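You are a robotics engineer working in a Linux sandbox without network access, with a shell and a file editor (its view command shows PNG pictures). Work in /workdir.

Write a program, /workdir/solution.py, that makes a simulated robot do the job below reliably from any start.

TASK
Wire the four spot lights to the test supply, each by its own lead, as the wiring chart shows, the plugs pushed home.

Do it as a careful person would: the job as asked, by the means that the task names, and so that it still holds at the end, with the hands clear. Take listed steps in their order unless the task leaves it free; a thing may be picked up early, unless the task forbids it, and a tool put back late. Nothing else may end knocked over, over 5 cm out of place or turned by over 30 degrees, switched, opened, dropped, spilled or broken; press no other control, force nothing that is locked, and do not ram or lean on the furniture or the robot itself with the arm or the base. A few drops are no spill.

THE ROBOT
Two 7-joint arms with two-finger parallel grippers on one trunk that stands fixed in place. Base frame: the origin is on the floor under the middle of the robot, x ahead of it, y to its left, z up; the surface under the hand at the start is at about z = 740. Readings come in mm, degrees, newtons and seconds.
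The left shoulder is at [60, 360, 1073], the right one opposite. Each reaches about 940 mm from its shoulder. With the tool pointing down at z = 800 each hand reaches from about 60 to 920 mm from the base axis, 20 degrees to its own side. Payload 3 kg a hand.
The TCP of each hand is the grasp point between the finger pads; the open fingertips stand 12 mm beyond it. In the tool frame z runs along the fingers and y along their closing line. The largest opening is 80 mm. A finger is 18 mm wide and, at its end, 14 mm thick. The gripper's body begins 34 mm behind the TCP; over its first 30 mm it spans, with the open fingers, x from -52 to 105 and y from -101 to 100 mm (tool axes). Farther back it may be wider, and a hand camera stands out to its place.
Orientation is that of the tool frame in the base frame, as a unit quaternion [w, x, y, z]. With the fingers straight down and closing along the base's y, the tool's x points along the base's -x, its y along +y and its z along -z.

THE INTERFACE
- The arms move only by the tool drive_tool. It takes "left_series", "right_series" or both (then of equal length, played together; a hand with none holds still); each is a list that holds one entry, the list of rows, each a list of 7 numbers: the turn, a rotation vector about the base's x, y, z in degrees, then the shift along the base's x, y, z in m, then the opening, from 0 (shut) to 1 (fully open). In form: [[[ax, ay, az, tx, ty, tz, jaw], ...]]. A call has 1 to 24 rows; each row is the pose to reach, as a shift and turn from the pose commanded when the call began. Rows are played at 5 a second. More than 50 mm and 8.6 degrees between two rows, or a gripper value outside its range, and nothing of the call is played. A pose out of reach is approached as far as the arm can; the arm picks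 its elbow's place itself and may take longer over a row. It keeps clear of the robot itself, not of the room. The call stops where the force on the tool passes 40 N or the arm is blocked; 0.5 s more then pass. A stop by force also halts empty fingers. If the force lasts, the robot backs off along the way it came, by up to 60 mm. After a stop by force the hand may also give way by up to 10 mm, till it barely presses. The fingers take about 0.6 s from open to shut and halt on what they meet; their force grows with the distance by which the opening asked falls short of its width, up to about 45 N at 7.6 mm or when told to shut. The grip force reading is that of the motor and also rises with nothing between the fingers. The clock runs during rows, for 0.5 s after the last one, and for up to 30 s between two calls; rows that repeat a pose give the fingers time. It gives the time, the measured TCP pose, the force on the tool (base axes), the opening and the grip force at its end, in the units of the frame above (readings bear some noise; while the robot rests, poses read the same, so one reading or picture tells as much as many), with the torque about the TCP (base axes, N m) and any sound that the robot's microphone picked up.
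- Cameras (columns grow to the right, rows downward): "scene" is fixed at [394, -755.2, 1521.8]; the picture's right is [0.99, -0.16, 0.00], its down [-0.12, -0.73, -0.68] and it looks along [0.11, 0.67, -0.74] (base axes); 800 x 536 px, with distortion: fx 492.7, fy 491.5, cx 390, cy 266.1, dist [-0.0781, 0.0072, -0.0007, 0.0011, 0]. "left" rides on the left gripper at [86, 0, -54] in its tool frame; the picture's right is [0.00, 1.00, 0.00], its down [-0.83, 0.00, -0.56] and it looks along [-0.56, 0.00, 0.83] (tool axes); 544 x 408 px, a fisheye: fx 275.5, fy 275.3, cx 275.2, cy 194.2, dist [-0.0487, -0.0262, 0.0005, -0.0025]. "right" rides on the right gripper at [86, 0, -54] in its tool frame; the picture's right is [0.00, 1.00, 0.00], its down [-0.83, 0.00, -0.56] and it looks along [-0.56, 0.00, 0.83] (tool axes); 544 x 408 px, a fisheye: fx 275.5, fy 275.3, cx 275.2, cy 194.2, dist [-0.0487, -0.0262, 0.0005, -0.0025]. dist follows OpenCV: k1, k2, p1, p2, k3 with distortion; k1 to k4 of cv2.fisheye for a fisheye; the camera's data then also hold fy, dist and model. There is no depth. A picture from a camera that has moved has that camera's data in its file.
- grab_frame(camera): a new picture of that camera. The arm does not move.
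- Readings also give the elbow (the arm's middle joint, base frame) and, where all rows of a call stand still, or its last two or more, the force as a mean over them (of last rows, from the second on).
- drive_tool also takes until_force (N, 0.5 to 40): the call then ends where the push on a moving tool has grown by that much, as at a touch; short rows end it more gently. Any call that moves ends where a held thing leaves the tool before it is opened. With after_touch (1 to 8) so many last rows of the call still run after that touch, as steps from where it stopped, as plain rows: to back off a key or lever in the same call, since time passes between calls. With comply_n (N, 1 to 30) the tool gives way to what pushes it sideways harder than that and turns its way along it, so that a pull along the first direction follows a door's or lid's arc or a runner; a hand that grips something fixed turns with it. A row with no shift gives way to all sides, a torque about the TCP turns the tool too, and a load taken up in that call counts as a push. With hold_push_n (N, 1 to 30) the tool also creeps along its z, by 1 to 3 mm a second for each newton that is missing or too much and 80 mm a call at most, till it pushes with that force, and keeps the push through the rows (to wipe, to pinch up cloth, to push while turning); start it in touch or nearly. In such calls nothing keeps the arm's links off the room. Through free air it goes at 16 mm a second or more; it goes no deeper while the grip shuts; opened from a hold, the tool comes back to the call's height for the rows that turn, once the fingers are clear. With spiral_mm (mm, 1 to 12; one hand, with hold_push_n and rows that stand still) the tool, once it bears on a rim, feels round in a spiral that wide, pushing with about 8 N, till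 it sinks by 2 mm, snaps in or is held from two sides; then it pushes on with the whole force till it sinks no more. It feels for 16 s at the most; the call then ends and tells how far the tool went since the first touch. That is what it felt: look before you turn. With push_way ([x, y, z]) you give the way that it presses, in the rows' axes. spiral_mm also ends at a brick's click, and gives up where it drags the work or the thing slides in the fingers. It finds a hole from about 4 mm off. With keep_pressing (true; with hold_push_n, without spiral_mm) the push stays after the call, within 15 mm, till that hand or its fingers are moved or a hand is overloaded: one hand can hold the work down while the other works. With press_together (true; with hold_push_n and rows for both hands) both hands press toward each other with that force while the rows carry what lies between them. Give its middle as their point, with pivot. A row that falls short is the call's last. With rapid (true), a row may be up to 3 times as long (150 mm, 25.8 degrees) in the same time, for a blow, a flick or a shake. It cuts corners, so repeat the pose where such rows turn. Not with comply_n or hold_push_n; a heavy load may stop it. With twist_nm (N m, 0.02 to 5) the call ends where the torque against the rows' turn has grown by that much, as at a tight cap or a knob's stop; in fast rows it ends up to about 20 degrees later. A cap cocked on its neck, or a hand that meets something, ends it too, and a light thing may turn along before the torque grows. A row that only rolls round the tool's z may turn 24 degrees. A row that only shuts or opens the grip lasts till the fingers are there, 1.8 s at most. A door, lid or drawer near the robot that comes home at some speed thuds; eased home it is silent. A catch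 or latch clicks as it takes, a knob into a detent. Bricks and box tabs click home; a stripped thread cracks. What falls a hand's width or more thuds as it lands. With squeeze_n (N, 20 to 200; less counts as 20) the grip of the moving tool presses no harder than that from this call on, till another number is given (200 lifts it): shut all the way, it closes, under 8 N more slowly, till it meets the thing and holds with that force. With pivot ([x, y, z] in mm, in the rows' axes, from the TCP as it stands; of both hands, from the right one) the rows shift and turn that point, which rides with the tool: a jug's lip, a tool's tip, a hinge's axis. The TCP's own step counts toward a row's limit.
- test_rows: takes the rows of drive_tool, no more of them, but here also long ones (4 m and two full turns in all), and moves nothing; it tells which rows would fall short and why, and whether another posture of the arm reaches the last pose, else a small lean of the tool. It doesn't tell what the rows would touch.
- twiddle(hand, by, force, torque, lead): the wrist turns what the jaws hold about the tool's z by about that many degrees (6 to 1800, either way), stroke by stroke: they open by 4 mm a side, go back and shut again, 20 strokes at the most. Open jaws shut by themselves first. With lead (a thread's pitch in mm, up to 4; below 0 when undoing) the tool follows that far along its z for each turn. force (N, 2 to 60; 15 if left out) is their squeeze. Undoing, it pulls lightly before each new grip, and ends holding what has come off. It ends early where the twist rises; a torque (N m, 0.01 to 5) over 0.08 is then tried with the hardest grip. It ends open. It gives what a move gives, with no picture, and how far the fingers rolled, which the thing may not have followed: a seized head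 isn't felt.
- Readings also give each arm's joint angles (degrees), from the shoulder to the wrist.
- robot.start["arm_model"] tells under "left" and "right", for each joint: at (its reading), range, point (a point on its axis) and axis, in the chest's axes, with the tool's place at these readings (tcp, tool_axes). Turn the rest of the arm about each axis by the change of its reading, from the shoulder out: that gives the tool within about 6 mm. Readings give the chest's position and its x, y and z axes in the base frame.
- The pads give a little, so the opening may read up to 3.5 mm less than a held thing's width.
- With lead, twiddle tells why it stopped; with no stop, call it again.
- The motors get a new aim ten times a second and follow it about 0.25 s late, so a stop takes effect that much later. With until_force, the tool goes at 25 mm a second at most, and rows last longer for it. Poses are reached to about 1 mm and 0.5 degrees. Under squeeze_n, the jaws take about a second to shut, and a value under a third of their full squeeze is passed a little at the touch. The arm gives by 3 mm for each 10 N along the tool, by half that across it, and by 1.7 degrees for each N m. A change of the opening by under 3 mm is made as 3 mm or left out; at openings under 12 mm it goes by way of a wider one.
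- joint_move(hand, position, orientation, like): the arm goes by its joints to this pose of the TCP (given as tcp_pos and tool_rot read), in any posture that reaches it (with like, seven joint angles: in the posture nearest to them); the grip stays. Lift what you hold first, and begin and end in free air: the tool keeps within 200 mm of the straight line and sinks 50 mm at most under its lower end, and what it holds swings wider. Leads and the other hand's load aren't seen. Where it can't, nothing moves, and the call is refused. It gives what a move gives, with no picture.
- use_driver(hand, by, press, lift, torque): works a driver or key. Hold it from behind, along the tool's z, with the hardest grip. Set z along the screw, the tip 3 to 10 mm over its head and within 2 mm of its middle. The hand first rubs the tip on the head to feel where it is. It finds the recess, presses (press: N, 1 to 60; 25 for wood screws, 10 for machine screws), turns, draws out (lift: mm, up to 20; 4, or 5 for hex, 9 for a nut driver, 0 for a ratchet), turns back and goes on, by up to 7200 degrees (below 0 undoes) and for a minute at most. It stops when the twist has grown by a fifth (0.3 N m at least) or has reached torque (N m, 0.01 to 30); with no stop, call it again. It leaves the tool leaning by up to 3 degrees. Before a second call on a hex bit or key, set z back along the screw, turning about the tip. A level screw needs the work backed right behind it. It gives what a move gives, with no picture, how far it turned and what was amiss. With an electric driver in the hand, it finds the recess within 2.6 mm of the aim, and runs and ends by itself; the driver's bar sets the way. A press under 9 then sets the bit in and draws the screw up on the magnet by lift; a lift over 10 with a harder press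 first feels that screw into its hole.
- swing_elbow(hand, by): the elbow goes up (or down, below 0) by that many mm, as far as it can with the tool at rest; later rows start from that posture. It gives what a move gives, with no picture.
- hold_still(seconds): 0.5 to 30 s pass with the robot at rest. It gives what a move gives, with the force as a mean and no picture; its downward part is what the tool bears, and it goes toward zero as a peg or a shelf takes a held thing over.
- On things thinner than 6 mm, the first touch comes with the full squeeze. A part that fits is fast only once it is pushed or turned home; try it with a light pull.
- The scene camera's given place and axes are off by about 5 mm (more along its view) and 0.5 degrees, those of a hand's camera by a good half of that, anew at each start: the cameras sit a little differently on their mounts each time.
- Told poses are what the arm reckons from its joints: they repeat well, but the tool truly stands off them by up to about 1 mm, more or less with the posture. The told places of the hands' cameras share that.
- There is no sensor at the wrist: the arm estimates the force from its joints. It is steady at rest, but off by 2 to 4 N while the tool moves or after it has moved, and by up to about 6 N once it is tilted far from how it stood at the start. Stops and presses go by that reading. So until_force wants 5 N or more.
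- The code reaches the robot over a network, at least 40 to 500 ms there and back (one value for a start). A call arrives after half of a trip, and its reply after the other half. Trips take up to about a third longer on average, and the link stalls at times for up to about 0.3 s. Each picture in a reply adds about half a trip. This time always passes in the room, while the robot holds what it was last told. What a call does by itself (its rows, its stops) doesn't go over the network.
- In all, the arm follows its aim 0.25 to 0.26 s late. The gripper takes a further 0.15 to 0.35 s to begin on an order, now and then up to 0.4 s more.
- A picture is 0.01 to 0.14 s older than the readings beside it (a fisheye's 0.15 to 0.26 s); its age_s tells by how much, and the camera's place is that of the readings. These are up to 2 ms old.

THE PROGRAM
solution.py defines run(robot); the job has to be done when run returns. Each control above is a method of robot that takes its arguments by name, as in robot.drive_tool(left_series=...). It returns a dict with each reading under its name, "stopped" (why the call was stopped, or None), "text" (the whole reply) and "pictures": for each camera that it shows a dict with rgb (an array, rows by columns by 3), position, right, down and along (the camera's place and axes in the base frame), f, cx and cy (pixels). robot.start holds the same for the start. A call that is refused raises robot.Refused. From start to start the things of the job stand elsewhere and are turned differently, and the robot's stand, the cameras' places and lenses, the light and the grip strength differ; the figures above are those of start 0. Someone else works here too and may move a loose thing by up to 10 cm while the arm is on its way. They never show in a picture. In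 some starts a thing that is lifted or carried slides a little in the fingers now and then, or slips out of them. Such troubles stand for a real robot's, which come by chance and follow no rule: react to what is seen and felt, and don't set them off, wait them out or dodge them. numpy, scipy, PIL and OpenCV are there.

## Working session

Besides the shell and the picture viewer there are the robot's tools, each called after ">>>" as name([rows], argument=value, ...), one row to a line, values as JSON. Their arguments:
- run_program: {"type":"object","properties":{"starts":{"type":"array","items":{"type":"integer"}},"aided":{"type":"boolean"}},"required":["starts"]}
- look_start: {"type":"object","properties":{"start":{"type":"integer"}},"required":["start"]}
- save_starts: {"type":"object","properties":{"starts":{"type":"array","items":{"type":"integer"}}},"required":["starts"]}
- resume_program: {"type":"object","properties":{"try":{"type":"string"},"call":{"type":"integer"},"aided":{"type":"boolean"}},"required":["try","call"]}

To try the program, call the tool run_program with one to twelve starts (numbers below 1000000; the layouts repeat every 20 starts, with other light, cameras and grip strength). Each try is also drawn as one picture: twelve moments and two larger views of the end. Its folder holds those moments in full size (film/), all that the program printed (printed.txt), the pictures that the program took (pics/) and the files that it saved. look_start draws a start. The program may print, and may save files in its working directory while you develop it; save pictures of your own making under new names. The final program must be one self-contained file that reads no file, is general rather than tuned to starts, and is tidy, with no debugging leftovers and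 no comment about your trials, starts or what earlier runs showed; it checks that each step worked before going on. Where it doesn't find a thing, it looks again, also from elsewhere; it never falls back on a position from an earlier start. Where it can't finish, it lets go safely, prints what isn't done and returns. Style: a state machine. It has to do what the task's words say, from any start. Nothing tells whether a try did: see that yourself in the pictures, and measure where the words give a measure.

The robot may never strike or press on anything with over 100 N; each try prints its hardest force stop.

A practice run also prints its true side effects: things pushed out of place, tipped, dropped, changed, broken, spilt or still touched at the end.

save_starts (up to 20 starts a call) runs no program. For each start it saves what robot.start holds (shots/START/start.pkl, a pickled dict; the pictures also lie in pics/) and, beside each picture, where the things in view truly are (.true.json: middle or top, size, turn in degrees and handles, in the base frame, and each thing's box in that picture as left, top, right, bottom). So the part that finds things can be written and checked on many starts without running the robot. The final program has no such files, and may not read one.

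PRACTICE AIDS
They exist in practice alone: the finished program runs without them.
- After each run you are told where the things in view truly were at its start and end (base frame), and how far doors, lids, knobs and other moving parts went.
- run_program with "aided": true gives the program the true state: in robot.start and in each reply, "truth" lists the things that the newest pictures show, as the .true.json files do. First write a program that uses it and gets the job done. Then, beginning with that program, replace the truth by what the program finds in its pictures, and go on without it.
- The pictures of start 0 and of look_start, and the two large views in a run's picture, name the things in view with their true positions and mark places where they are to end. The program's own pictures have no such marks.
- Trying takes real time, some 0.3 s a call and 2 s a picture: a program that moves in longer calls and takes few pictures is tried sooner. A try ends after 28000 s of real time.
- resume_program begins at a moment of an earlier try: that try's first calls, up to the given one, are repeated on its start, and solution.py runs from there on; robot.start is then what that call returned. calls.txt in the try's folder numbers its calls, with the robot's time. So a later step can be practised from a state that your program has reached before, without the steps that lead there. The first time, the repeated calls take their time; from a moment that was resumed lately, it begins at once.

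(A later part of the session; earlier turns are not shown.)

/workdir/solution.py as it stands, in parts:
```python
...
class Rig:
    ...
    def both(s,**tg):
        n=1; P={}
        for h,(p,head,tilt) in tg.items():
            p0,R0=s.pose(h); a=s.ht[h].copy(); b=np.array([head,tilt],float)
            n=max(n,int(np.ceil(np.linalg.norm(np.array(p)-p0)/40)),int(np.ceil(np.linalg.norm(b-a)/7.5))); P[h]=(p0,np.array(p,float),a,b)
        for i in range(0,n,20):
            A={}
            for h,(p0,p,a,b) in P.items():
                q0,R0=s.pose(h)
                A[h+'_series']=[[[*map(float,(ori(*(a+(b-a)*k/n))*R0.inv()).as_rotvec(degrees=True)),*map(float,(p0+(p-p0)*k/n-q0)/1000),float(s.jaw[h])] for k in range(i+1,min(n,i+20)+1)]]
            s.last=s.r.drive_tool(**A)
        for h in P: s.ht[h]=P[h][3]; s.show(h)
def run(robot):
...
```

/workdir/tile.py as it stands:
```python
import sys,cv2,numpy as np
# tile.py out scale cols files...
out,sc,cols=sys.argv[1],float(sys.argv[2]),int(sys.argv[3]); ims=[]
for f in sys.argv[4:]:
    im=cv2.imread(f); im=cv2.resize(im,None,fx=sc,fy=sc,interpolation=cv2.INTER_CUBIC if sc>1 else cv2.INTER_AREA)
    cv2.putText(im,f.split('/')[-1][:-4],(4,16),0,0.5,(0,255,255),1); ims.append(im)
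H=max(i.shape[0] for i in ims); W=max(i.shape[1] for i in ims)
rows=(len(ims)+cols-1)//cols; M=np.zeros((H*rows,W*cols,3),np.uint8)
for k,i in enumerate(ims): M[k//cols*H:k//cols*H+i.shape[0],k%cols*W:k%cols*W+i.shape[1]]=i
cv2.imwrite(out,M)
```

>>> run_program(starts=[0,1,2,3,4,5,6,7,8,9])

```text
start 0: the program ran to its end; ended at 8 s after 9 calls; force stops 0; side effects: none; picture: runs/004_start0/film.png
truly, at the start (base frame, mm): red lead middle [446.0, -77.0, 743.0]; red plug middle [423.0, 163.0, 747.0], turned 31.0 degrees; red plug middle [438.0, -318.0, 747.0], turned -88.0 degrees; blue lead middle [586.0, -87.0, 743.0]; blue plug middle [596.0, 142.0, 747.0], turned 15.0 degrees; blue plug middle [577.0, -315.0, 747.0], turned 17.0 degrees; yellow lead middle [426.0, -217.0, 743.0]; yellow plug middle [443.0, 23.0, 747.0], turned 4.0 degrees; yellow plug middle [409.0, -457.0, 747.0], turned 6.0 degrees; green lead middle [515.0, -118.0, 743.0]; green plug middle [490.0, 110.0, 747.0], turned 23.0 degrees; green plug middle [541.0, -345.0, 747.0], turned 21.0 degrees; green stick lamp middle [516.0, 311.0, 803.0], turned 30.0 degrees; red stick lamp middle [580.0, 311.0, 803.0], turned -130.0 degrees; guard nut middle [455.0, -655.0, 746.0], turned -90.0 degrees; red stick lamp middle [516.0, 375.0, 803.0], turned 150.0 degrees
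truly, at the end (base frame, mm): red lead middle [446.0, -77.0, 743.0]; red plug middle [423.0, 163.0, 747.0], turned 31.0 degrees; red plug middle [438.0, -318.0, 747.0], turned -88.0 degrees; blue lead middle [586.0, -87.0, 743.0]; blue plug middle [596.0, 142.0, 747.0], turned 15.0 degrees; blue plug middle [577.0, -315.0, 747.0], turned 17.0 degrees; yellow lead middle [426.0, -217.0, 743.0]; yellow plug middle [443.0, 23.0, 747.0], turned 4.0 degrees; yellow plug middle [409.0, -457.0, 747.0], turned 6.0 degrees; green lead middle [515.0, -118.0, 743.0]; green plug middle [490.0, 110.0, 747.0], turned 23.0 degrees; green plug middle [541.0, -345.0, 747.0], turned 21.0 degrees; green stick lamp middle [516.0, 311.0, 803.0], turned 30.0 degrees; red stick lamp middle [580.0, 311.0, 803.0], turned -130.0 degrees; red stick lamp middle [516.0, 375.0, 803.0], turned 150.0 degrees; green stick lamp middle [644.0, 311.0, 803.0], turned -170.0 degrees
 t 2.0 None left [ 480.2   40.1 1019.6] [-0.1 -0.1 -0. ] F [-1.4, -0.3, 1.5] gap 80.1 0.1 [17.8, -7.5, 20.1, 142.6, -62.8, 23.8, 92.9]
 t 2.0 None right [ 480.4 -329.5 1019.9] [-0.1  0.  -0. ] F [0.8, -1.4, -1.4] gap 80.1 0.0 [-3.5, -26.1, 8.5, 171.6, -1.7, -5.7, 7.2]
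 t 4.3 None left [479.9  39.1 920.6] [ 0.1  0.1 -0.2] F [-1.5, 0.1, 2.3] gap 80.1 0.1 [18.7, 7.8, 18.9, 136.3, -17.6, 29.7, 51.9]
 t 4.3 None right [ 478.9 -330.9  919.7] [ 0.2 -0.1 -0.1] F [-1.0, -0.4, -0.4] gap 80.1 0.0 [0.1, -9.0, 4.2, 158.6, 0.2, 20.2, 4.1]
 t 7.5 None left [479.9 170.9 919.6] [0.1 0.  0.4] F [1.0, 0.3, 0.2] gap 80.1 0.1 [11.1, -2.6, 13.4, 150.5, -9.2, 23.2, 33.0]
 t 7.5 None right [ 481.  -200.8  920.5] [-0.2 -0.1 -0.1] F [-1.3, -1.2, -0.3] gap 80.1 0.0 [4.7, -4.5, 16.5, 152.7, -6.6, 22.4, 27.2]

start 1: the program ran to its end; ended at 9 s after 9 calls; force stops 0; side effects: none; picture: runs/004_start1/film.png
truly, at the start (base frame, mm): red lead middle [432.0, -107.0, 743.0]; red plug middle [412.0, 133.0, 747.0], turned -115.0 degrees; red plug middle [479.0, -344.0, 747.0], turned 44.0 degrees; blue lead middle [492.0, 87.0, 743.0]; blue plug middle [456.0, 313.0, 747.0], turned 26.0 degrees; blue plug middle [527.0, -139.0, 747.0], turned 28.0 degrees; yellow lead middle [316.0, 67.0, 743.0]; yellow plug middle [320.0, 308.0, 747.0], turned 7.0 degrees; yellow plug middle [313.0, -173.0, 747.0], turned 8.0 degrees; green lead middle [426.0, 19.0, 743.0]; green plug middle [397.0, 246.0, 747.0], turned 25.0 degrees; green plug middle [456.0, -208.0, 747.0], turned 23.0 degrees; green stick lamp middle [544.0, 461.0, 803.0], turned -170.0 degrees; red stick lamp middle [480.0, 461.0, 803.0], turned -130.0 degrees; green stick lamp middle [416.0, 461.0, 803.0], turned 30.0 degrees; red stick lamp middle [544.0, 525.0, 803.0], turned -10.0 degrees
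truly, at the end (base frame, mm): red lead middle [432.0, -107.0, 743.0]; red plug middle [412.0, 133.0, 747.0], turned -115.0 degrees; red plug middle [479.0, -344.0, 747.0], turned 44.0 degrees; blue lead middle [492.0, 87.0, 743.0]; blue plug middle [456.0, 313.0, 747.0], turned 26.0 degrees; blue plug middle [527.0, -139.0, 747.0], turned 28.0 degrees; yellow lead middle [316.0, 67.0, 743.0]; yellow plug middle [320.0, 308.0, 747.0], turned 7.0 degrees; yellow plug middle [313.0, -173.0, 747.0], turned 8.0 degrees; green lead middle [426.0, 19.0, 743.0]; green plug middle [397.0, 246.0, 747.0], turned 25.0 degrees; green plug middle [456.0, -208.0, 747.0], turned 23.0 degrees; red stick lamp middle [480.0, 461.0, 803.0], turned -130.0 degrees; green stick lamp middle [416.0, 461.0, 803.0], turned 30.0 degrees; green stick lamp middle [544.0, 461.0, 803.0], turned -170.0 degrees; bowl guard middle [520.0, -520.0, 759.0], turned -90.0 degrees
 t 2.3 None left [ 480.1   40.4 1019.9] [0.2 0.  0.3] F [-1.7, -2.1, -2.9] gap 80.0 0.0 [-23.7, -15.8, 61.2, 144.7, -44.7, 16.0, 81.0]
 t 2.3 None right [ 479.7 -329.4 1020.3] [ 0.1 -0.2  0. ] F [-0.4, -1.3, 1.1] gap 80.0 0.1 [-3.9, -26.0, 5.5, 171.4, -13.3, -5.9, 15.6]
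 t 5.2 None left [480.3  39.3 919.9] [-0.5  0.  -0.4] F [0.2, -2.3, -1.2] gap 80.0 0.1 [-21.7, 14.6, 58.7, 135.4, -34.3, 32.8, 63.3]
 t 5.2 None right [ 480.2 -330.1  919.6] [-0.1  0.4  0.1] F [0.4, -1.9, 1.0] gap 80.0 0.1 [8.8, -8.8, -5.2, 158.2, -4.1, 21.0, 7.3]
 t 7.8 None left [479.4 170.  920.1] [-0.4  0.   0.1] F [-0.4, -1.0, 0.2] gap 80.0 0.1 [-35.9, -5.7, 62.1, 150.8, 2.1, 22.8, 24.6]
 t 7.8 None right [ 480.6 -200.2  920.1] [-0.1 -0.1 -0. ] F [0.0, -2.5, 0.2] gap 80.0 0.0 [14.2, -4.4, 6.8, 152.8, -8.4, 22.3, 28.6]

start 2: the program ran to its end; ended at 6 s after 9 calls; force stops 0; side effects: none; picture: runs/004_start2/film.png
truly, at the start (base frame, mm): red lead middle [366.0, -45.0, 743.0]; red plug middle [369.0, 196.0, 747.0], turned 9.0 degrees; red plug middle [363.0, -285.0, 747.0], turned 9.0 degrees; blue lead middle [498.0, 31.0, 743.0]; blue plug middle [506.0, 259.0, 747.0], turned 15.0 degrees; blue plug middle [490.0, -198.0, 747.0], turned 17.0 degrees; yellow lead middle [309.0, 18.0, 743.0]; yellow plug middle [321.0, 258.0, 747.0], turned 5.0 degrees; yellow plug middle [297.0, -223.0, 747.0], turned 6.0 degrees; green lead middle [483.0, -125.0, 743.0]; green plug middle [536.0, 98.0, 747.0], turned 44.0 degrees; green plug middle [454.0, -352.0, 747.0], turned 21.0 degrees; light switch rocker middle [935.0, -200.0, 1193.0], turned to 7.0 degrees (shut -7.0, open 7.0); red stick lamp middle [480.0, 411.0, 803.0], turned -130.0 degrees; green stick lamp middle [544.0, 411.0, 803.0], turned -170.0 degrees; wiring chart middle [810.0, -3.0, 908.0], turned -92.0 degrees
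truly, at the end (base frame, mm): red lead middle [366.0, -45.0, 743.0]; red plug middle [369.0, 196.0, 747.0], turned 9.0 degrees; red plug middle [363.0, -285.0, 747.0], turned 9.0 degrees; blue lead middle [498.0, 31.0, 743.0]; blue plug middle [506.0, 259.0, 747.0], turned 15.0 degrees; blue plug middle [490.0, -198.0, 747.0], turned 17.0 degrees; yellow lead middle [309.0, 18.0, 743.0]; yellow plug middle [321.0, 258.0, 747.0], turned 5.0 degrees; yellow plug middle [297.0, -223.0, 747.0], turned 6.0 degrees; green lead middle [483.0, -125.0, 743.0]; green plug middle [536.0, 98.0, 747.0], turned 44.0 degrees; green plug middle [454.0, -352.0, 747.0], turned 21.0 degrees; red stick lamp middle [480.0, 411.0, 803.0], turned -130.0 degrees; green stick lamp middle [544.0, 411.0, 803.0], turned -170.0 degrees; green stick lamp middle [416.0, 411.0, 803.0], turned 30.0 degrees; red stick lamp middle [480.0, 475.0, 803.0], turned -90.0 degrees
truly, parts that move: light switch rocker turns from -7 (shut) to 7 (open) degrees: 7 at the start, 7 to 7 on the way, 7 at the end
 t 1.8 None left [ 479.8   39.4 1019.8] [-0.1  0.  -0. ] F [0.2, -0.1, 0.4] gap 79.9 0.0 [8.3, -8.1, 29.6, 142.7, -60.7, 22.7, 91.7]
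 t 1.8 None right [ 479.1 -330.7 1020.3] [ 0.2 -0.1  0.2] F [1.1, -1.1, 1.7] gap 79.9 0.0 [-3.1, -26.2, 5.7, 171.6, -8.8, -5.6, 12.0]
 t 3.7 None left [480.2  40.  920. ] [ 0.2  0.2 -0.1] F [0.3, -0.7, 0.5] gap 79.9 0.2 [9.7, 8.3, 27.8, 136.2, -20.1, 30.2, 53.7]
 t 3.7 None right [ 480.4 -329.8  919.5] [-0.3  0.2 -0.3] F [1.1, -0.2, 0.3] gap 79.9 0.0 [4.1, -8.7, -0.1, 158.3, -3.0, 20.7, 7.0]
 t 5.4 None left [479.9 170.4 919.8] [-0.1 -0.3 -0.2] F [0.7, -1.8, -0.1] gap 79.9 0.0 [2.2, -2.9, 22.5, 150.8, -7.9, 22.6, 31.5]
 t 5.4 None right [ 480.3 -200.5  920.3] [-0.  -0.2  0.1] F [-0.4, 0.3, 1.5] gap 79.9 0.1 [9.6, -4.5, 11.4, 152.8, -7.5, 22.2, 27.7]

start 3: the program ran to its end; ended at 8 s after 9 calls; force stops 0; side effects: none; picture: runs/004_start3/film.png
truly, at the start (base frame, mm): red lead middle [417.0, -210.0, 743.0]; red plug middle [465.0, 26.0, 747.0], turned -40.0 degrees; red plug middle [368.0, -445.0, 747.0], turned 2.0 degrees; blue lead middle [373.0, -24.0, 743.0]; blue plug middle [406.0, 202.0, 747.0], turned 16.0 degrees; blue plug middle [389.0, -255.0, 747.0], turned 15.0 degrees; yellow lead middle [301.0, -41.0, 743.0]; yellow plug middle [333.0, 198.0, 747.0], turned 0.0 degrees; yellow plug middle [268.0, -279.0, 747.0], turned 2.0 degrees; green lead middle [463.0, -88.0, 743.0]; green plug middle [401.0, 132.0, 747.0], turned 31.0 degrees; green plug middle [526.0, -308.0, 747.0], turned 33.0 degrees; green stick lamp middle [544.0, 361.0, 803.0], turned -170.0 degrees; red stick lamp middle [480.0, 361.0, 803.0], turned -130.0 degrees; red stick lamp middle [544.0, 425.0, 803.0], turned -10.0 degrees; green stick lamp middle [416.0, 361.0, 803.0], turned 30.0 degrees
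truly, at the end (base frame, mm): red lead middle [417.0, -210.0, 743.0]; red plug middle [465.0, 26.0, 747.0], turned -40.0 degrees; red plug middle [368.0, -445.0, 747.0], turned 2.0 degrees; blue lead middle [373.0, -24.0, 743.0]; blue plug middle [406.0, 202.0, 747.0], turned 16.0 degrees; blue plug middle [389.0, -255.0, 747.0], turned 15.0 degrees; yellow lead middle [301.0, -41.0, 743.0]; yellow plug middle [333.0, 198.0, 747.0], turned 0.0 degrees; yellow plug middle [268.0, -279.0, 747.0], turned 2.0 degrees; green lead middle [463.0, -88.0, 743.0]; green plug middle [401.0, 132.0, 747.0], turned 31.0 degrees; green plug middle [526.0, -308.0, 747.0], turned 33.0 degrees; red stick lamp middle [480.0, 361.0, 803.0], turned -130.0 degrees; green stick lamp middle [544.0, 361.0, 803.0], turned -170.0 degrees; green stick lamp middle [416.0, 361.0, 803.0], turned 30.0 degrees; red stick lamp middle [480.0, 425.0, 803.0], turned -90.0 degrees
 t 1.9 None left [ 480.2   40.3 1019.7] [ 0.1 -0.1  0.1] F [-0.7, 0.7, -1.2] gap 80.1 0.1 [8.8, -8.1, 29.2, 142.7, -60.9, 23.1, 91.9]
 t 1.9 None right [ 480.7 -329.1 1020.3] [ 0.  -0.1  0.3] F [1.6, 1.8, 1.4] gap 80.1 0.1 [-3.2, -26.1, 6.9, 171.5, -6.2, -5.6, 10.3]
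 t 4.6 None left [479.2  39.7 921.1] [-0.2  0.4  0.2] F [-0.9, -1.0, -0.2] gap 80.1 0.1 [10.1, 8.1, 27.3, 136.4, -19.0, 29.7, 53.1]
 t 4.6 None right [ 478.9 -330.4  919.8] [-0.6  0.1 -0.3] F [-0.1, -0.6, 1.3] gap 80.1 0.0 [2.4, -8.9, 1.7, 158.4, -2.6, 20.7, 6.7]
 t 7.3 None left [480.5 169.8 919.6] [-0.1 -0.1 -0.5] F [-0.1, -1.0, 0.1] gap 80.1 0.1 [2.7, -2.7, 22.0, 150.5, -7.9, 22.9, 31.4]
 t 7.3 None right [ 480.3 -200.2  920.2] [ 0.4  0.  -0.1] F [-0.2, -0.6, -0.7] gap 80.1 0.1 [8.2, -4.5, 12.9, 152.9, -6.2, 22.2, 26.9]

start 4: the program ran to its end; ended at 6 s after 9 calls; force stops 0; side effects: none; picture: runs/004_start4/film.png
truly, at the start (base frame, mm): red lead middle [444.0, -206.0, 743.0]; red plug middle [417.0, 34.0, 747.0], turned 16.0 degrees; red plug middle [471.0, -445.0, 747.0], turned 16.0 degrees; blue lead middle [535.0, -85.0, 744.0]; blue plug middle [540.0, 140.0, 747.0], turned 0.0 degrees; blue plug middle [530.0, -309.0, 747.0], turned -87.0 degrees; yellow lead middle [389.0, -71.0, 743.0]; yellow plug middle [386.0, 170.0, 747.0], turned 8.0 degrees; yellow plug middle [391.0, -312.0, 747.0], turned 10.0 degrees; green lead middle [523.0, -217.0, 744.0]; green plug middle [528.0, 5.0, 747.0], turned -87.0 degrees; green plug middle [526.0, -442.0, 747.0], turned 8.0 degrees; wiring chart middle [805.0, -52.0, 908.0], turned -97.0 degrees; bowl guard middle [520.0, -620.0, 759.0], turned -90.0 degrees; green stick lamp middle [544.0, 361.0, 803.0], turned -170.0 degrees; red stick lamp middle [480.0, 361.0, 803.0], turned -130.0 degrees
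truly, at the end (base frame, mm): red lead middle [444.0, -206.0, 743.0]; red plug middle [417.0, 34.0, 747.0], turned 16.0 degrees; red plug middle [471.0, -445.0, 747.0], turned 16.0 degrees; blue lead middle [535.0, -85.0, 744.0]; blue plug middle [540.0, 140.0, 747.0], turned 0.0 degrees; blue plug middle [530.0, -309.0, 747.0], turned -87.0 degrees; yellow lead middle [389.0, -71.0, 743.0]; yellow plug middle [386.0, 170.0, 747.0], turned 8.0 degrees; yellow plug middle [391.0, -312.0, 747.0], turned 10.0 degrees; green lead middle [523.0, -217.0, 744.0]; green plug middle [528.0, 5.0, 747.0], turned -87.0 degrees; green plug middle [526.0, -442.0, 747.0], turned 8.0 degrees; red stick lamp middle [480.0, 361.0, 803.0], turned -130.0 degrees; green stick lamp middle [544.0, 361.0, 803.0], turned -170.0 degrees; green stick lamp middle [416.0, 361.0, 803.0], turned 30.0 degrees; red stick lamp middle [480.0, 425.0, 803.0], turned -90.0 degrees
 t 1.8 None left [ 480.3   40.2 1020.2] [ 0.  -0.2  0.3] F [2.2, -0.5, 2.1] gap 79.9 0.2 [14.4, -7.7, 23.6, 142.4, -62.2, 23.9, 92.9]
 t 1.8 None right [ 480.2 -329.7 1020.4] [-0.   0.   0.1] F [-1.0, -0.3, -1.0] gap 79.9 0.0 [-3.5, -26.1, 7.8, 171.5, -4.1, -5.5, 8.8]
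 t 3.7 None left [479.7  40.3 919.8] [ 0.   0.4 -0.2] F [1.1, -1.4, -1.1] gap 79.9 0.1 [15.6, 7.9, 21.9, 136.4, -17.9, 29.7, 51.9]
 t 3.7 None right [ 479.7 -330.2  919.2] [-0.3 -0.1 -0.3] F [-2.4, -0.3, -0.7] gap 79.9 0.0 [0.9, -8.8, 3.3, 158.5, -1.6, 20.3, 5.9]
 t 6.1 None left [480.5 168.4 919.9] [-0.1 -0.3  0.1] F [-1.1, -0.7, 2.2] gap 79.9 0.0 [8.1, -2.5, 16.6, 150.4, -9.1, 22.9, 33.0]
 t 6.1 None right [ 480.2 -200.   920.5] [0.3 0.  0.3] F [-1.6, -0.8, -1.3] gap 79.9 0.0 [6.7, -4.6, 14.5, 152.9, -5.8, 22.2, 26.2]

start 5: the program ran to its end; ended at 7 s after 9 calls; force stops 0; side effects: none; picture: runs/004_start5/film.png
truly, at the start (base frame, mm): red lead middle [500.0, -172.0, 743.0]; red plug middle [558.0, 62.0, 747.0], turned -5.0 degrees; red plug middle [443.0, -405.0, 747.0], turned -4.0 degrees; blue lead middle [490.0, -2.0, 743.0]; blue plug middle [500.0, 226.0, 747.0], turned 15.0 degrees; blue plug middle [479.0, -231.0, 747.0], turned 16.0 degrees; yellow lead middle [339.0, -39.0, 743.0]; yellow plug middle [339.0, 202.0, 747.0], turned 36.0 degrees; yellow plug middle [339.0, -280.0, 747.0], turned 12.0 degrees; green lead middle [387.0, 44.0, 743.0]; green plug middle [338.0, 267.0, 747.0], turned 85.0 degrees; green plug middle [411.0, -185.0, 747.0], turned 41.0 degrees; green stick lamp middle [544.0, 411.0, 803.0], turned -170.0 degrees; red stick lamp middle [480.0, 411.0, 803.0], turned -130.0 degrees; green stick lamp middle [416.0, 411.0, 803.0], turned 30.0 degrees; red stick lamp middle [544.0, 475.0, 803.0], turned -10.0 degrees
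truly, at the end (base frame, mm): red lead middle [500.0, -172.0, 743.0]; red plug middle [558.0, 62.0, 747.0], turned -5.0 degrees; red plug middle [443.0, -405.0, 747.0], turned -4.0 degrees; blue lead middle [490.0, -2.0, 743.0]; blue plug middle [500.0, 226.0, 747.0], turned 15.0 degrees; blue plug middle [479.0, -231.0, 747.0], turned 16.0 degrees; yellow lead middle [339.0, -39.0, 743.0]; yellow plug middle [339.0, 202.0, 747.0], turned 36.0 degrees; yellow plug middle [339.0, -280.0, 747.0], turned 12.0 degrees; green lead middle [387.0, 44.0, 743.0]; green plug middle [338.0, 267.0, 747.0], turned 85.0 degrees; green plug middle [411.0, -185.0, 747.0], turned 41.0 degrees; red stick lamp middle [480.0, 411.0, 803.0], turned -130.0 degrees; green stick lamp middle [544.0, 411.0, 803.0], turned -170.0 degrees; green stick lamp middle [416.0, 411.0, 803.0], turned 30.0 degrees; wiring chart middle [763.0, -44.0, 908.0], turned -91.0 degrees
 t 1.9 None left [ 480.2   40.4 1020.8] [-0.2 -0.4  0.2] F [-0.3, 0.0, -1.7] gap 80.0 0.1 [4.5, -8.7, 33.3, 142.8, -60.5, 22.3, 91.9]
 t 1.9 None right [ 479.8 -329.7 1021. ] [ 0.  -0.2 -0.1] F [-0.6, 1.3, 0.4] gap 80.0 0.1 [-3.4, -26.2, 8.4, 171.7, -1.7, -6.0, 7.3]
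 t 4.1 None left [478.7  39.5 920.1] [-0.1  0.4 -0.5] F [1.4, -0.1, 1.5] gap 80.0 0.1 [6.3, 8.6, 31.2, 136.3, -20.3, 30.0, 53.5]
 t 4.1 None right [ 480.3 -330.4  919.5] [-0.   0.   0.3] F [-2.7, -0.5, 0.6] gap 80.0 0.1 [0.2, -8.6, 4.1, 158.3, -0.2, 20.4, 4.1]
 t 6.3 None left [481.  170.6 919.4] [-0.2  0.2 -0. ] F [0.7, -0.7, 1.5] gap 80.0 0.1 [-1.5, -2.7, 26.2, 150.4, -6.8, 23.2, 30.8]
 t 6.3 None right [ 479.7 -200.   919.2] [-0.1  0.  -0.2] F [-0.4, -1.8, -0.5] gap 80.0 0.1 [5.0, -4.4, 16.3, 152.8, -6.8, 22.3, 27.7]

start 6: the program ran to its end; ended at 6 s after 9 calls; force stops 0; side effects: none; picture: runs/004_start6/film.png
truly, at the start (base frame, mm): red lead middle [451.0, -161.0, 743.0]; red plug middle [464.0, 80.0, 747.0], turned 6.0 degrees; red plug middle [438.0, -401.0, 747.0], turned 7.0 degrees; blue lead middle [495.0, 21.0, 743.0]; blue plug middle [512.0, 249.0, 747.0], turned 13.0 degrees; blue plug middle [479.0, -207.0, 747.0], turned 15.0 degrees; yellow lead middle [295.0, -17.0, 743.0]; yellow plug middle [317.0, 223.0, 747.0], turned 2.0 degrees; yellow plug middle [273.0, -257.0, 747.0], turned 4.0 degrees; green lead middle [402.0, -78.0, 743.0]; green plug middle [400.0, 151.0, 747.0], turned 18.0 degrees; green plug middle [405.0, -307.0, 747.0], turned 15.0 degrees; green stick lamp middle [544.0, 411.0, 803.0], turned -170.0 degrees; red stick lamp middle [480.0, 411.0, 803.0], turned -130.0 degrees; wiring chart middle [792.0, -115.0, 908.0], turned -88.0 degrees; green stick lamp middle [416.0, 411.0, 803.0], turned 30.0 degrees
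truly, at the end (base frame, mm): red lead middle [451.0, -161.0, 743.0]; red plug middle [464.0, 80.0, 747.0], turned 6.0 degrees; red plug middle [438.0, -401.0, 747.0], turned 7.0 degrees; blue lead middle [495.0, 21.0, 743.0]; blue plug middle [512.0, 249.0, 747.0], turned 13.0 degrees; blue plug middle [479.0, -207.0, 747.0], turned 15.0 degrees; yellow lead middle [295.0, -17.0, 743.0]; yellow plug middle [317.0, 223.0, 747.0], turned 2.0 degrees; yellow plug middle [273.0, -257.0, 747.0], turned 4.0 degrees; green lead middle [402.0, -78.0, 743.0]; green plug middle [400.0, 151.0, 747.0], turned 18.0 degrees; green plug middle [405.0, -307.0, 747.0], turned 15.0 degrees; red stick lamp middle [480.0, 411.0, 803.0], turned -130.0 degrees; green stick lamp middle [544.0, 411.0, 803.0], turned -170.0 degrees; green stick lamp middle [416.0, 411.0, 803.0], turned 30.0 degrees; wiring chart middle [792.0, -115.0, 908.0], turned -88.0 degrees
 t 1.8 None left [ 480.8   39.8 1020.8] [ 0.2 -0.1  0.1] F [-0.7, 0.2, -0.1] gap 80.0 0.0 [4.6, -8.5, 33.3, 142.6, -59.8, 22.8, 90.9]
 t 1.8 None right [ 479.4 -329.6 1020.5] [-0.  -0.3 -0.3] F [-3.3, -1.0, -2.2] gap 80.0 0.0 [-4.5, -26.2, 7.3, 171.7, -9.5, -6.2, 13.2]
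 t 3.7 None left [478.7  39.7 920.3] [-0.2  0.4 -0.4] F [-0.4, -2.5, 2.6] gap 80.0 0.1 [6.3, 8.5, 31.1, 136.5, -20.3, 29.8, 53.6]
 t 3.7 None right [ 479.7 -330.5  920. ] [0.4 0.5 0.4] F [-3.3, -0.4, -0.4] gap 80.0 0.1 [7.3, -8.7, -3.5, 158.1, -2.0, 21.1, 5.3]
 t 5.5 None left [480.1 170.4 918.9] [-0.3 -0.2  0.3] F [-0.9, -3.0, 0.0] gap 80.0 0.0 [-1.1, -2.8, 25.7, 150.8, -7.5, 22.5, 31.7]
 t 5.5 None right [ 480.7 -199.4  919.2] [-0.1 -0.1 -0.4] F [-0.3, -2.6, -0.9] gap 80.0 0.0 [12.1, -4.1, 9.0, 152.6, -8.4, 22.3, 29.0]

start 7: the program ran to its end; ended at 7 s after 9 calls; force stops 0; side effects: none; picture: runs/004_start7/film.png
truly, at the start (base frame, mm): red lead middle [370.0, -268.0, 744.0]; red plug middle [363.0, -30.0, 747.0], turned -83.0 degrees; red plug middle [370.0, -506.0, 747.0], turned -24.0 degrees; blue lead middle [451.0, -168.0, 743.0]; blue plug middle [393.0, 54.0, 747.0], turned 32.0 degrees; blue plug middle [510.0, -389.0, 747.0], turned 34.0 degrees; yellow lead middle [291.0, -155.0, 743.0]; yellow plug middle [274.0, 85.0, 747.0], turned 12.0 degrees; yellow plug middle [309.0, -395.0, 747.0], turned 13.0 degrees; green lead middle [385.0, -139.0, 743.0]; green plug middle [355.0, 87.0, 747.0], turned -57.0 degrees; green plug middle [413.0, -366.0, 747.0], turned 57.0 degrees; green stick lamp middle [416.0, 261.0, 803.0], turned 30.0 degrees; red stick lamp middle [480.0, 261.0, 803.0], turned -130.0 degrees; green stick lamp middle [544.0, 261.0, 803.0], turned -170.0 degrees; red stick lamp middle [416.0, 325.0, 803.0], turned 150.0 degrees
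truly, at the end (base frame, mm): red lead middle [370.0, -268.0, 744.0]; red plug middle [363.0, -30.0, 747.0], turned -83.0 degrees; red plug middle [370.0, -506.0, 747.0], turned -24.0 degrees; blue lead middle [451.0, -168.0, 743.0]; blue plug middle [393.0, 54.0, 747.0], turned 32.0 degrees; blue plug middle [510.0, -389.0, 747.0], turned 34.0 degrees; yellow lead middle [291.0, -155.0, 743.0]; yellow plug middle [274.0, 85.0, 747.0], turned 12.0 degrees; yellow plug middle [309.0, -395.0, 747.0], turned 13.0 degrees; green lead middle [385.0, -139.0, 743.0]; green plug middle [355.0, 87.0, 747.0], turned -57.0 degrees; green plug middle [413.0, -366.0, 747.0], turned 57.0 degrees; red stick lamp middle [480.0, 261.0, 803.0], turned -130.0 degrees; green stick lamp middle [416.0, 261.0, 803.0], turned 30.0 degrees; green stick lamp middle [544.0, 261.0, 803.0], turned -170.0 degrees; red stick lamp middle [480.0, 325.0, 803.0], turned -90.0 degrees
 t 2.0 None left [ 479.5   39.6 1020.3] [ 0.  -0.2 -0.1] F [-0.3, -0.3, 0.5] gap 79.9 0.0 [18.4, -7.6, 19.7, 142.6, -62.8, 24.0, 92.9]
 t 2.0 None right [ 479.6 -330.7 1020.2] [0.1 0.3 0. ] F [3.0, 0.2, 0.5] gap 79.9 0.0 [-2.7, -26.3, 8.3, 171.5, 1.3, -5.0, 4.7]
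 t 4.3 None left [480.2  39.9 919.5] [0.1 0.2 0.1] F [0.1, 0.3, 0.2] gap 79.9 0.1 [19.2, 7.8, 18.4, 136.4, -17.3, 29.6, 52.0]
 t 4.3 None right [ 480.2 -330.4  919.6] [-0.2 -0.2 -0. ] F [0.1, 0.2, -0.5] gap 79.9 0.1 [-3.3, -8.9, 7.9, 158.6, 0.7, 20.1, 4.0]
 t 6.5 None left [479.9 171.  920.6] [-0.1  0.   0.1] F [0.7, -0.9, -0.2] gap 79.9 0.2 [11.5, -2.8, 12.9, 150.6, -8.6, 23.3, 32.2]
 t 6.5 None right [ 480.1 -199.   919.8] [ 0.  -0.2 -0.2] F [1.2, 0.0, 0.6] gap 79.9 0.0 [1.5, -4.6, 20.0, 152.9, -5.8, 22.1, 27.0]

start 8: the program ran to its end; ended at 6 s after 9 calls; force stops 0; side effects: none; picture: runs/004_start8/film.png
truly, at the start (base frame, mm): red lead middle [333.0, -133.0, 743.0]; red plug middle [282.0, 103.0, 747.0], turned 21.0 degrees; red plug middle [383.0, -368.0, 747.0], turned 22.0 degrees; blue lead middle [496.0, -200.0, 743.0]; blue plug middle [501.0, 29.0, 747.0], turned 16.0 degrees; blue plug middle [491.0, -429.0, 747.0], turned 18.0 degrees; yellow lead middle [396.0, -306.0, 743.0]; yellow plug middle [411.0, -65.0, 747.0], turned 12.0 degrees; yellow plug middle [378.0, -545.0, 747.0], turned 9.0 degrees; green lead middle [544.0, -257.0, 743.0]; green plug middle [558.0, -29.0, 747.0], turned 13.0 degrees; green plug middle [529.0, -485.0, 747.0], turned 11.0 degrees; red stick lamp middle [480.0, 261.0, 803.0], turned -130.0 degrees; green stick lamp middle [544.0, 261.0, 803.0], turned -170.0 degrees; green stick lamp middle [416.0, 261.0, 803.0], turned 30.0 degrees; red stick lamp middle [480.0, 325.0, 803.0], turned -90.0 degrees
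truly, at the end (base frame, mm): red lead middle [333.0, -133.0, 743.0]; red plug middle [282.0, 103.0, 747.0], turned 21.0 degrees; red plug middle [383.0, -368.0, 747.0], turned 22.0 degrees; blue lead middle [496.0, -200.0, 743.0]; blue plug middle [501.0, 29.0, 747.0], turned 16.0 degrees; blue plug middle [491.0, -429.0, 747.0], turned 18.0 degrees; yellow lead middle [396.0, -306.0, 743.0]; yellow plug middle [411.0, -65.0, 747.0], turned 12.0 degrees; yellow plug middle [378.0, -545.0, 747.0], turned 9.0 degrees; green lead middle [544.0, -257.0, 743.0]; green plug middle [558.0, -29.0, 747.0], turned 13.0 degrees; green plug middle [529.0, -485.0, 747.0], turned 11.0 degrees; red stick lamp middle [480.0, 261.0, 803.0], turned -130.0 degrees; green stick lamp middle [416.0, 261.0, 803.0], turned 30.0 degrees; green stick lamp middle [544.0, 261.0, 803.0], turned -170.0 degrees; red stick lamp middle [480.0, 325.0, 803.0], turned -90.0 degrees
 t 1.8 None left [ 479.6   39.6 1019.8] [-0.   0.  -0.3] F [-1.3, -1.1, -0.6] gap 80.0 0.0 [26.0, -7.2, 12.2, 142.4, -63.8, 24.6, 93.3]
 t 1.8 None right [ 479.9 -330.8 1020.6] [ 0.1  0.  -0.2] F [-0.4, -0.3, -0.4] gap 80.0 0.0 [-3.2, -26.2, 10.4, 171.5, 6.3, -5.4, 1.6]
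 t 3.6 None left [480.9  40.6 919.6] [-0.   0.   0.2] F [-0.1, -1.7, 0.0] gap 80.0 0.1 [26.2, 7.5, 11.4, 136.6, -15.7, 29.1, 50.9]
 t 3.6 None right [ 480.1 -329.9  919. ] [0.2 0.1 0.4] F [0.8, -0.6, -0.3] gap 80.0 0.1 [-5.8, -8.9, 10.7, 158.4, 2.9, 20.5, 2.0]
 t 5.3 None left [479.6 169.7 921.1] [-0.1 -0.2  0.2] F [-1.0, -0.9, 0.3] gap 80.0 0.1 [18.6, -2.8, 5.9, 150.6, -9.7, 23.2, 33.3]
 t 5.3 None right [ 479.7 -199.9  920.6] [-0.1  0.  -0.1] F [-0.1, 0.0, -0.2] gap 80.0 0.1 [-1.4, -4.8, 23.0, 152.8, -5.1, 22.4, 26.4]

start 9: the program ran to its end; ended at 6 s after 9 calls; force stops 0; side effects: none; picture: runs/004_start9/film.png
truly, at the start (base frame, mm): red lead middle [395.0, -166.0, 743.0]; red plug middle [396.0, 73.0, 747.0], turned -21.0 degrees; red plug middle [395.0, -407.0, 747.0], turned 36.0 degrees; blue lead middle [509.0, -106.0, 743.0]; blue plug middle [543.0, 120.0, 747.0], turned 9.0 degrees; blue plug middle [476.0, -332.0, 747.0], turned 11.0 degrees; yellow lead middle [300.0, -29.0, 743.0]; yellow plug middle [268.0, 210.0, 747.0], turned 15.0 degrees; yellow plug middle [332.0, -267.0, 747.0], turned 17.0 degrees; green lead middle [396.0, -24.0, 743.0]; green plug middle [350.0, 198.0, 747.0], turned 15.0 degrees; green plug middle [434.0, -247.0, 747.0], turned 6.0 degrees; green stick lamp middle [544.0, 361.0, 803.0], turned -170.0 degrees; red stick lamp middle [480.0, 361.0, 803.0], turned -130.0 degrees; green stick lamp middle [416.0, 361.0, 803.0], turned 30.0 degrees; red stick lamp middle [544.0, 425.0, 803.0], turned -10.0 degrees
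truly, at the end (base frame, mm): red lead middle [395.0, -166.0, 743.0]; red plug middle [396.0, 73.0, 747.0], turned -21.0 degrees; red plug middle [395.0, -407.0, 747.0], turned 36.0 degrees; blue lead middle [509.0, -106.0, 743.0]; blue plug middle [543.0, 120.0, 747.0], turned 9.0 degrees; blue plug middle [476.0, -332.0, 747.0], turned 11.0 degrees; yellow lead middle [300.0, -29.0, 743.0]; yellow plug middle [268.0, 210.0, 747.0], turned 15.0 degrees; yellow plug middle [332.0, -267.0, 747.0], turned 17.0 degrees; green lead middle [396.0, -24.0, 743.0]; green plug middle [350.0, 198.0, 747.0], turned 15.0 degrees; green plug middle [434.0, -247.0, 747.0], turned 6.0 degrees; red stick lamp middle [480.0, 361.0, 803.0], turned -130.0 degrees; green stick lamp middle [416.0, 361.0, 803.0], turned 30.0 degrees; green stick lamp middle [544.0, 361.0, 803.0], turned -170.0 degrees; red stick lamp middle [480.0, 425.0, 803.0], turned -90.0 degrees
 t 2.0 None left [ 479.9   39.5 1019.6] [-0.3 -0.1  0. ] F [0.7, -0.6, 2.4] gap 80.0 0.0 [11.1, -7.9, 26.9, 142.6, -61.6, 23.1, 92.4]
 t 2.0 None right [ 480.  -330.2 1020.4] [-0.2 -0.1 -0.2] F [-0.9, -0.1, 0.6] gap 80.0 0.0 [-3.7, -26.2, 9.2, 171.6, -0.2, -5.6, 6.2]
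 t 3.8 None left [480.6  40.3 920. ] [ 0.5  0.1 -0.4] F [1.0, -1.3, 2.0] gap 80.0 0.1 [12.3, 8.2, 25.2, 136.2, -19.7, 30.1, 53.2]
 t 3.8 None right [ 479.7 -329.9  919.1] [0.2 0.  0.1] F [0.0, 0.4, 0.7] gap 80.0 0.1 [-0.5, -8.8, 5.0, 158.5, 0.5, 20.3, 3.9]
 t 5.5 None left [479.4 169.7 920.6] [-0.4  0.   0.3] F [-0.6, -1.3, 1.3] gap 80.0 0.1 [4.6, -2.9, 20.1, 150.7, -7.3, 23.0, 31.7]
 t 5.5 None right [ 480.4 -200.2  920.5] [-0.1  0.  -0.1] F [0.0, -1.2, 0.6] gap 80.0 0.1 [4.2, -4.6, 17.1, 152.7, -6.4, 22.5, 27.2]
```

```bash
ls /workdir/runs
```

```text
002_start0
003_start0
004_start0
004_start1
004_start2
004_start3
004_start4
004_start5
004_start6
004_start7
004_start8
004_start9
```

```bash
cd /workdir; sed -i "s/for h in P: s.ht\[h\]=P\[h\]\[3\]; s.show(h)/for h in P: s.ht[h]=P[h][3]/" solution.py; P=runs/004_start1/pics; Q=runs/004_start7/pics; ls $P | grep png | tr '\n' ' '; python3 tile.py v/a.png 1.1 3 $P/002_left.png $P/005_left.png $P/006_right.png $Q/002_left.png $Q/005_left.png $Q/006_right.png
```

```text
000_left.png 000_right.png 000_scene.png 002_left.png 003_right.png 006_left.png 007_right.png 009_left.png 010_right.png [ WARN:0@0.031] global loadsave.cpp:275 findDecoder imread_('runs/004_start1/pics/005_left.png'): can't open/read file: check file path/integrity
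Traceback (most recent call last):
  File "/workdir/tile.py", line 5, in <module>
    im=cv2.imread(f); im=cv2.resize(im,None,fx=sc,fy=sc,interpolation=cv2.INTER_CUBIC if sc>1 else cv2.INTER_AREA)
                         ~~~~~~~~~~^^^^^^^^^^^^^^^^^^^^^^^^^^^^^^^^^^^^^^^^^^^^^^^^^^^^^^^^^^^^^^^^^^^^^^^^^^^^^^^
cv2.error: OpenCV(4.12.0) /io/opencv/modules/imgproc/src/resize.cpp:4208: error: (-215:Assertion failed) !ssize.empty() in function 'resize'
```

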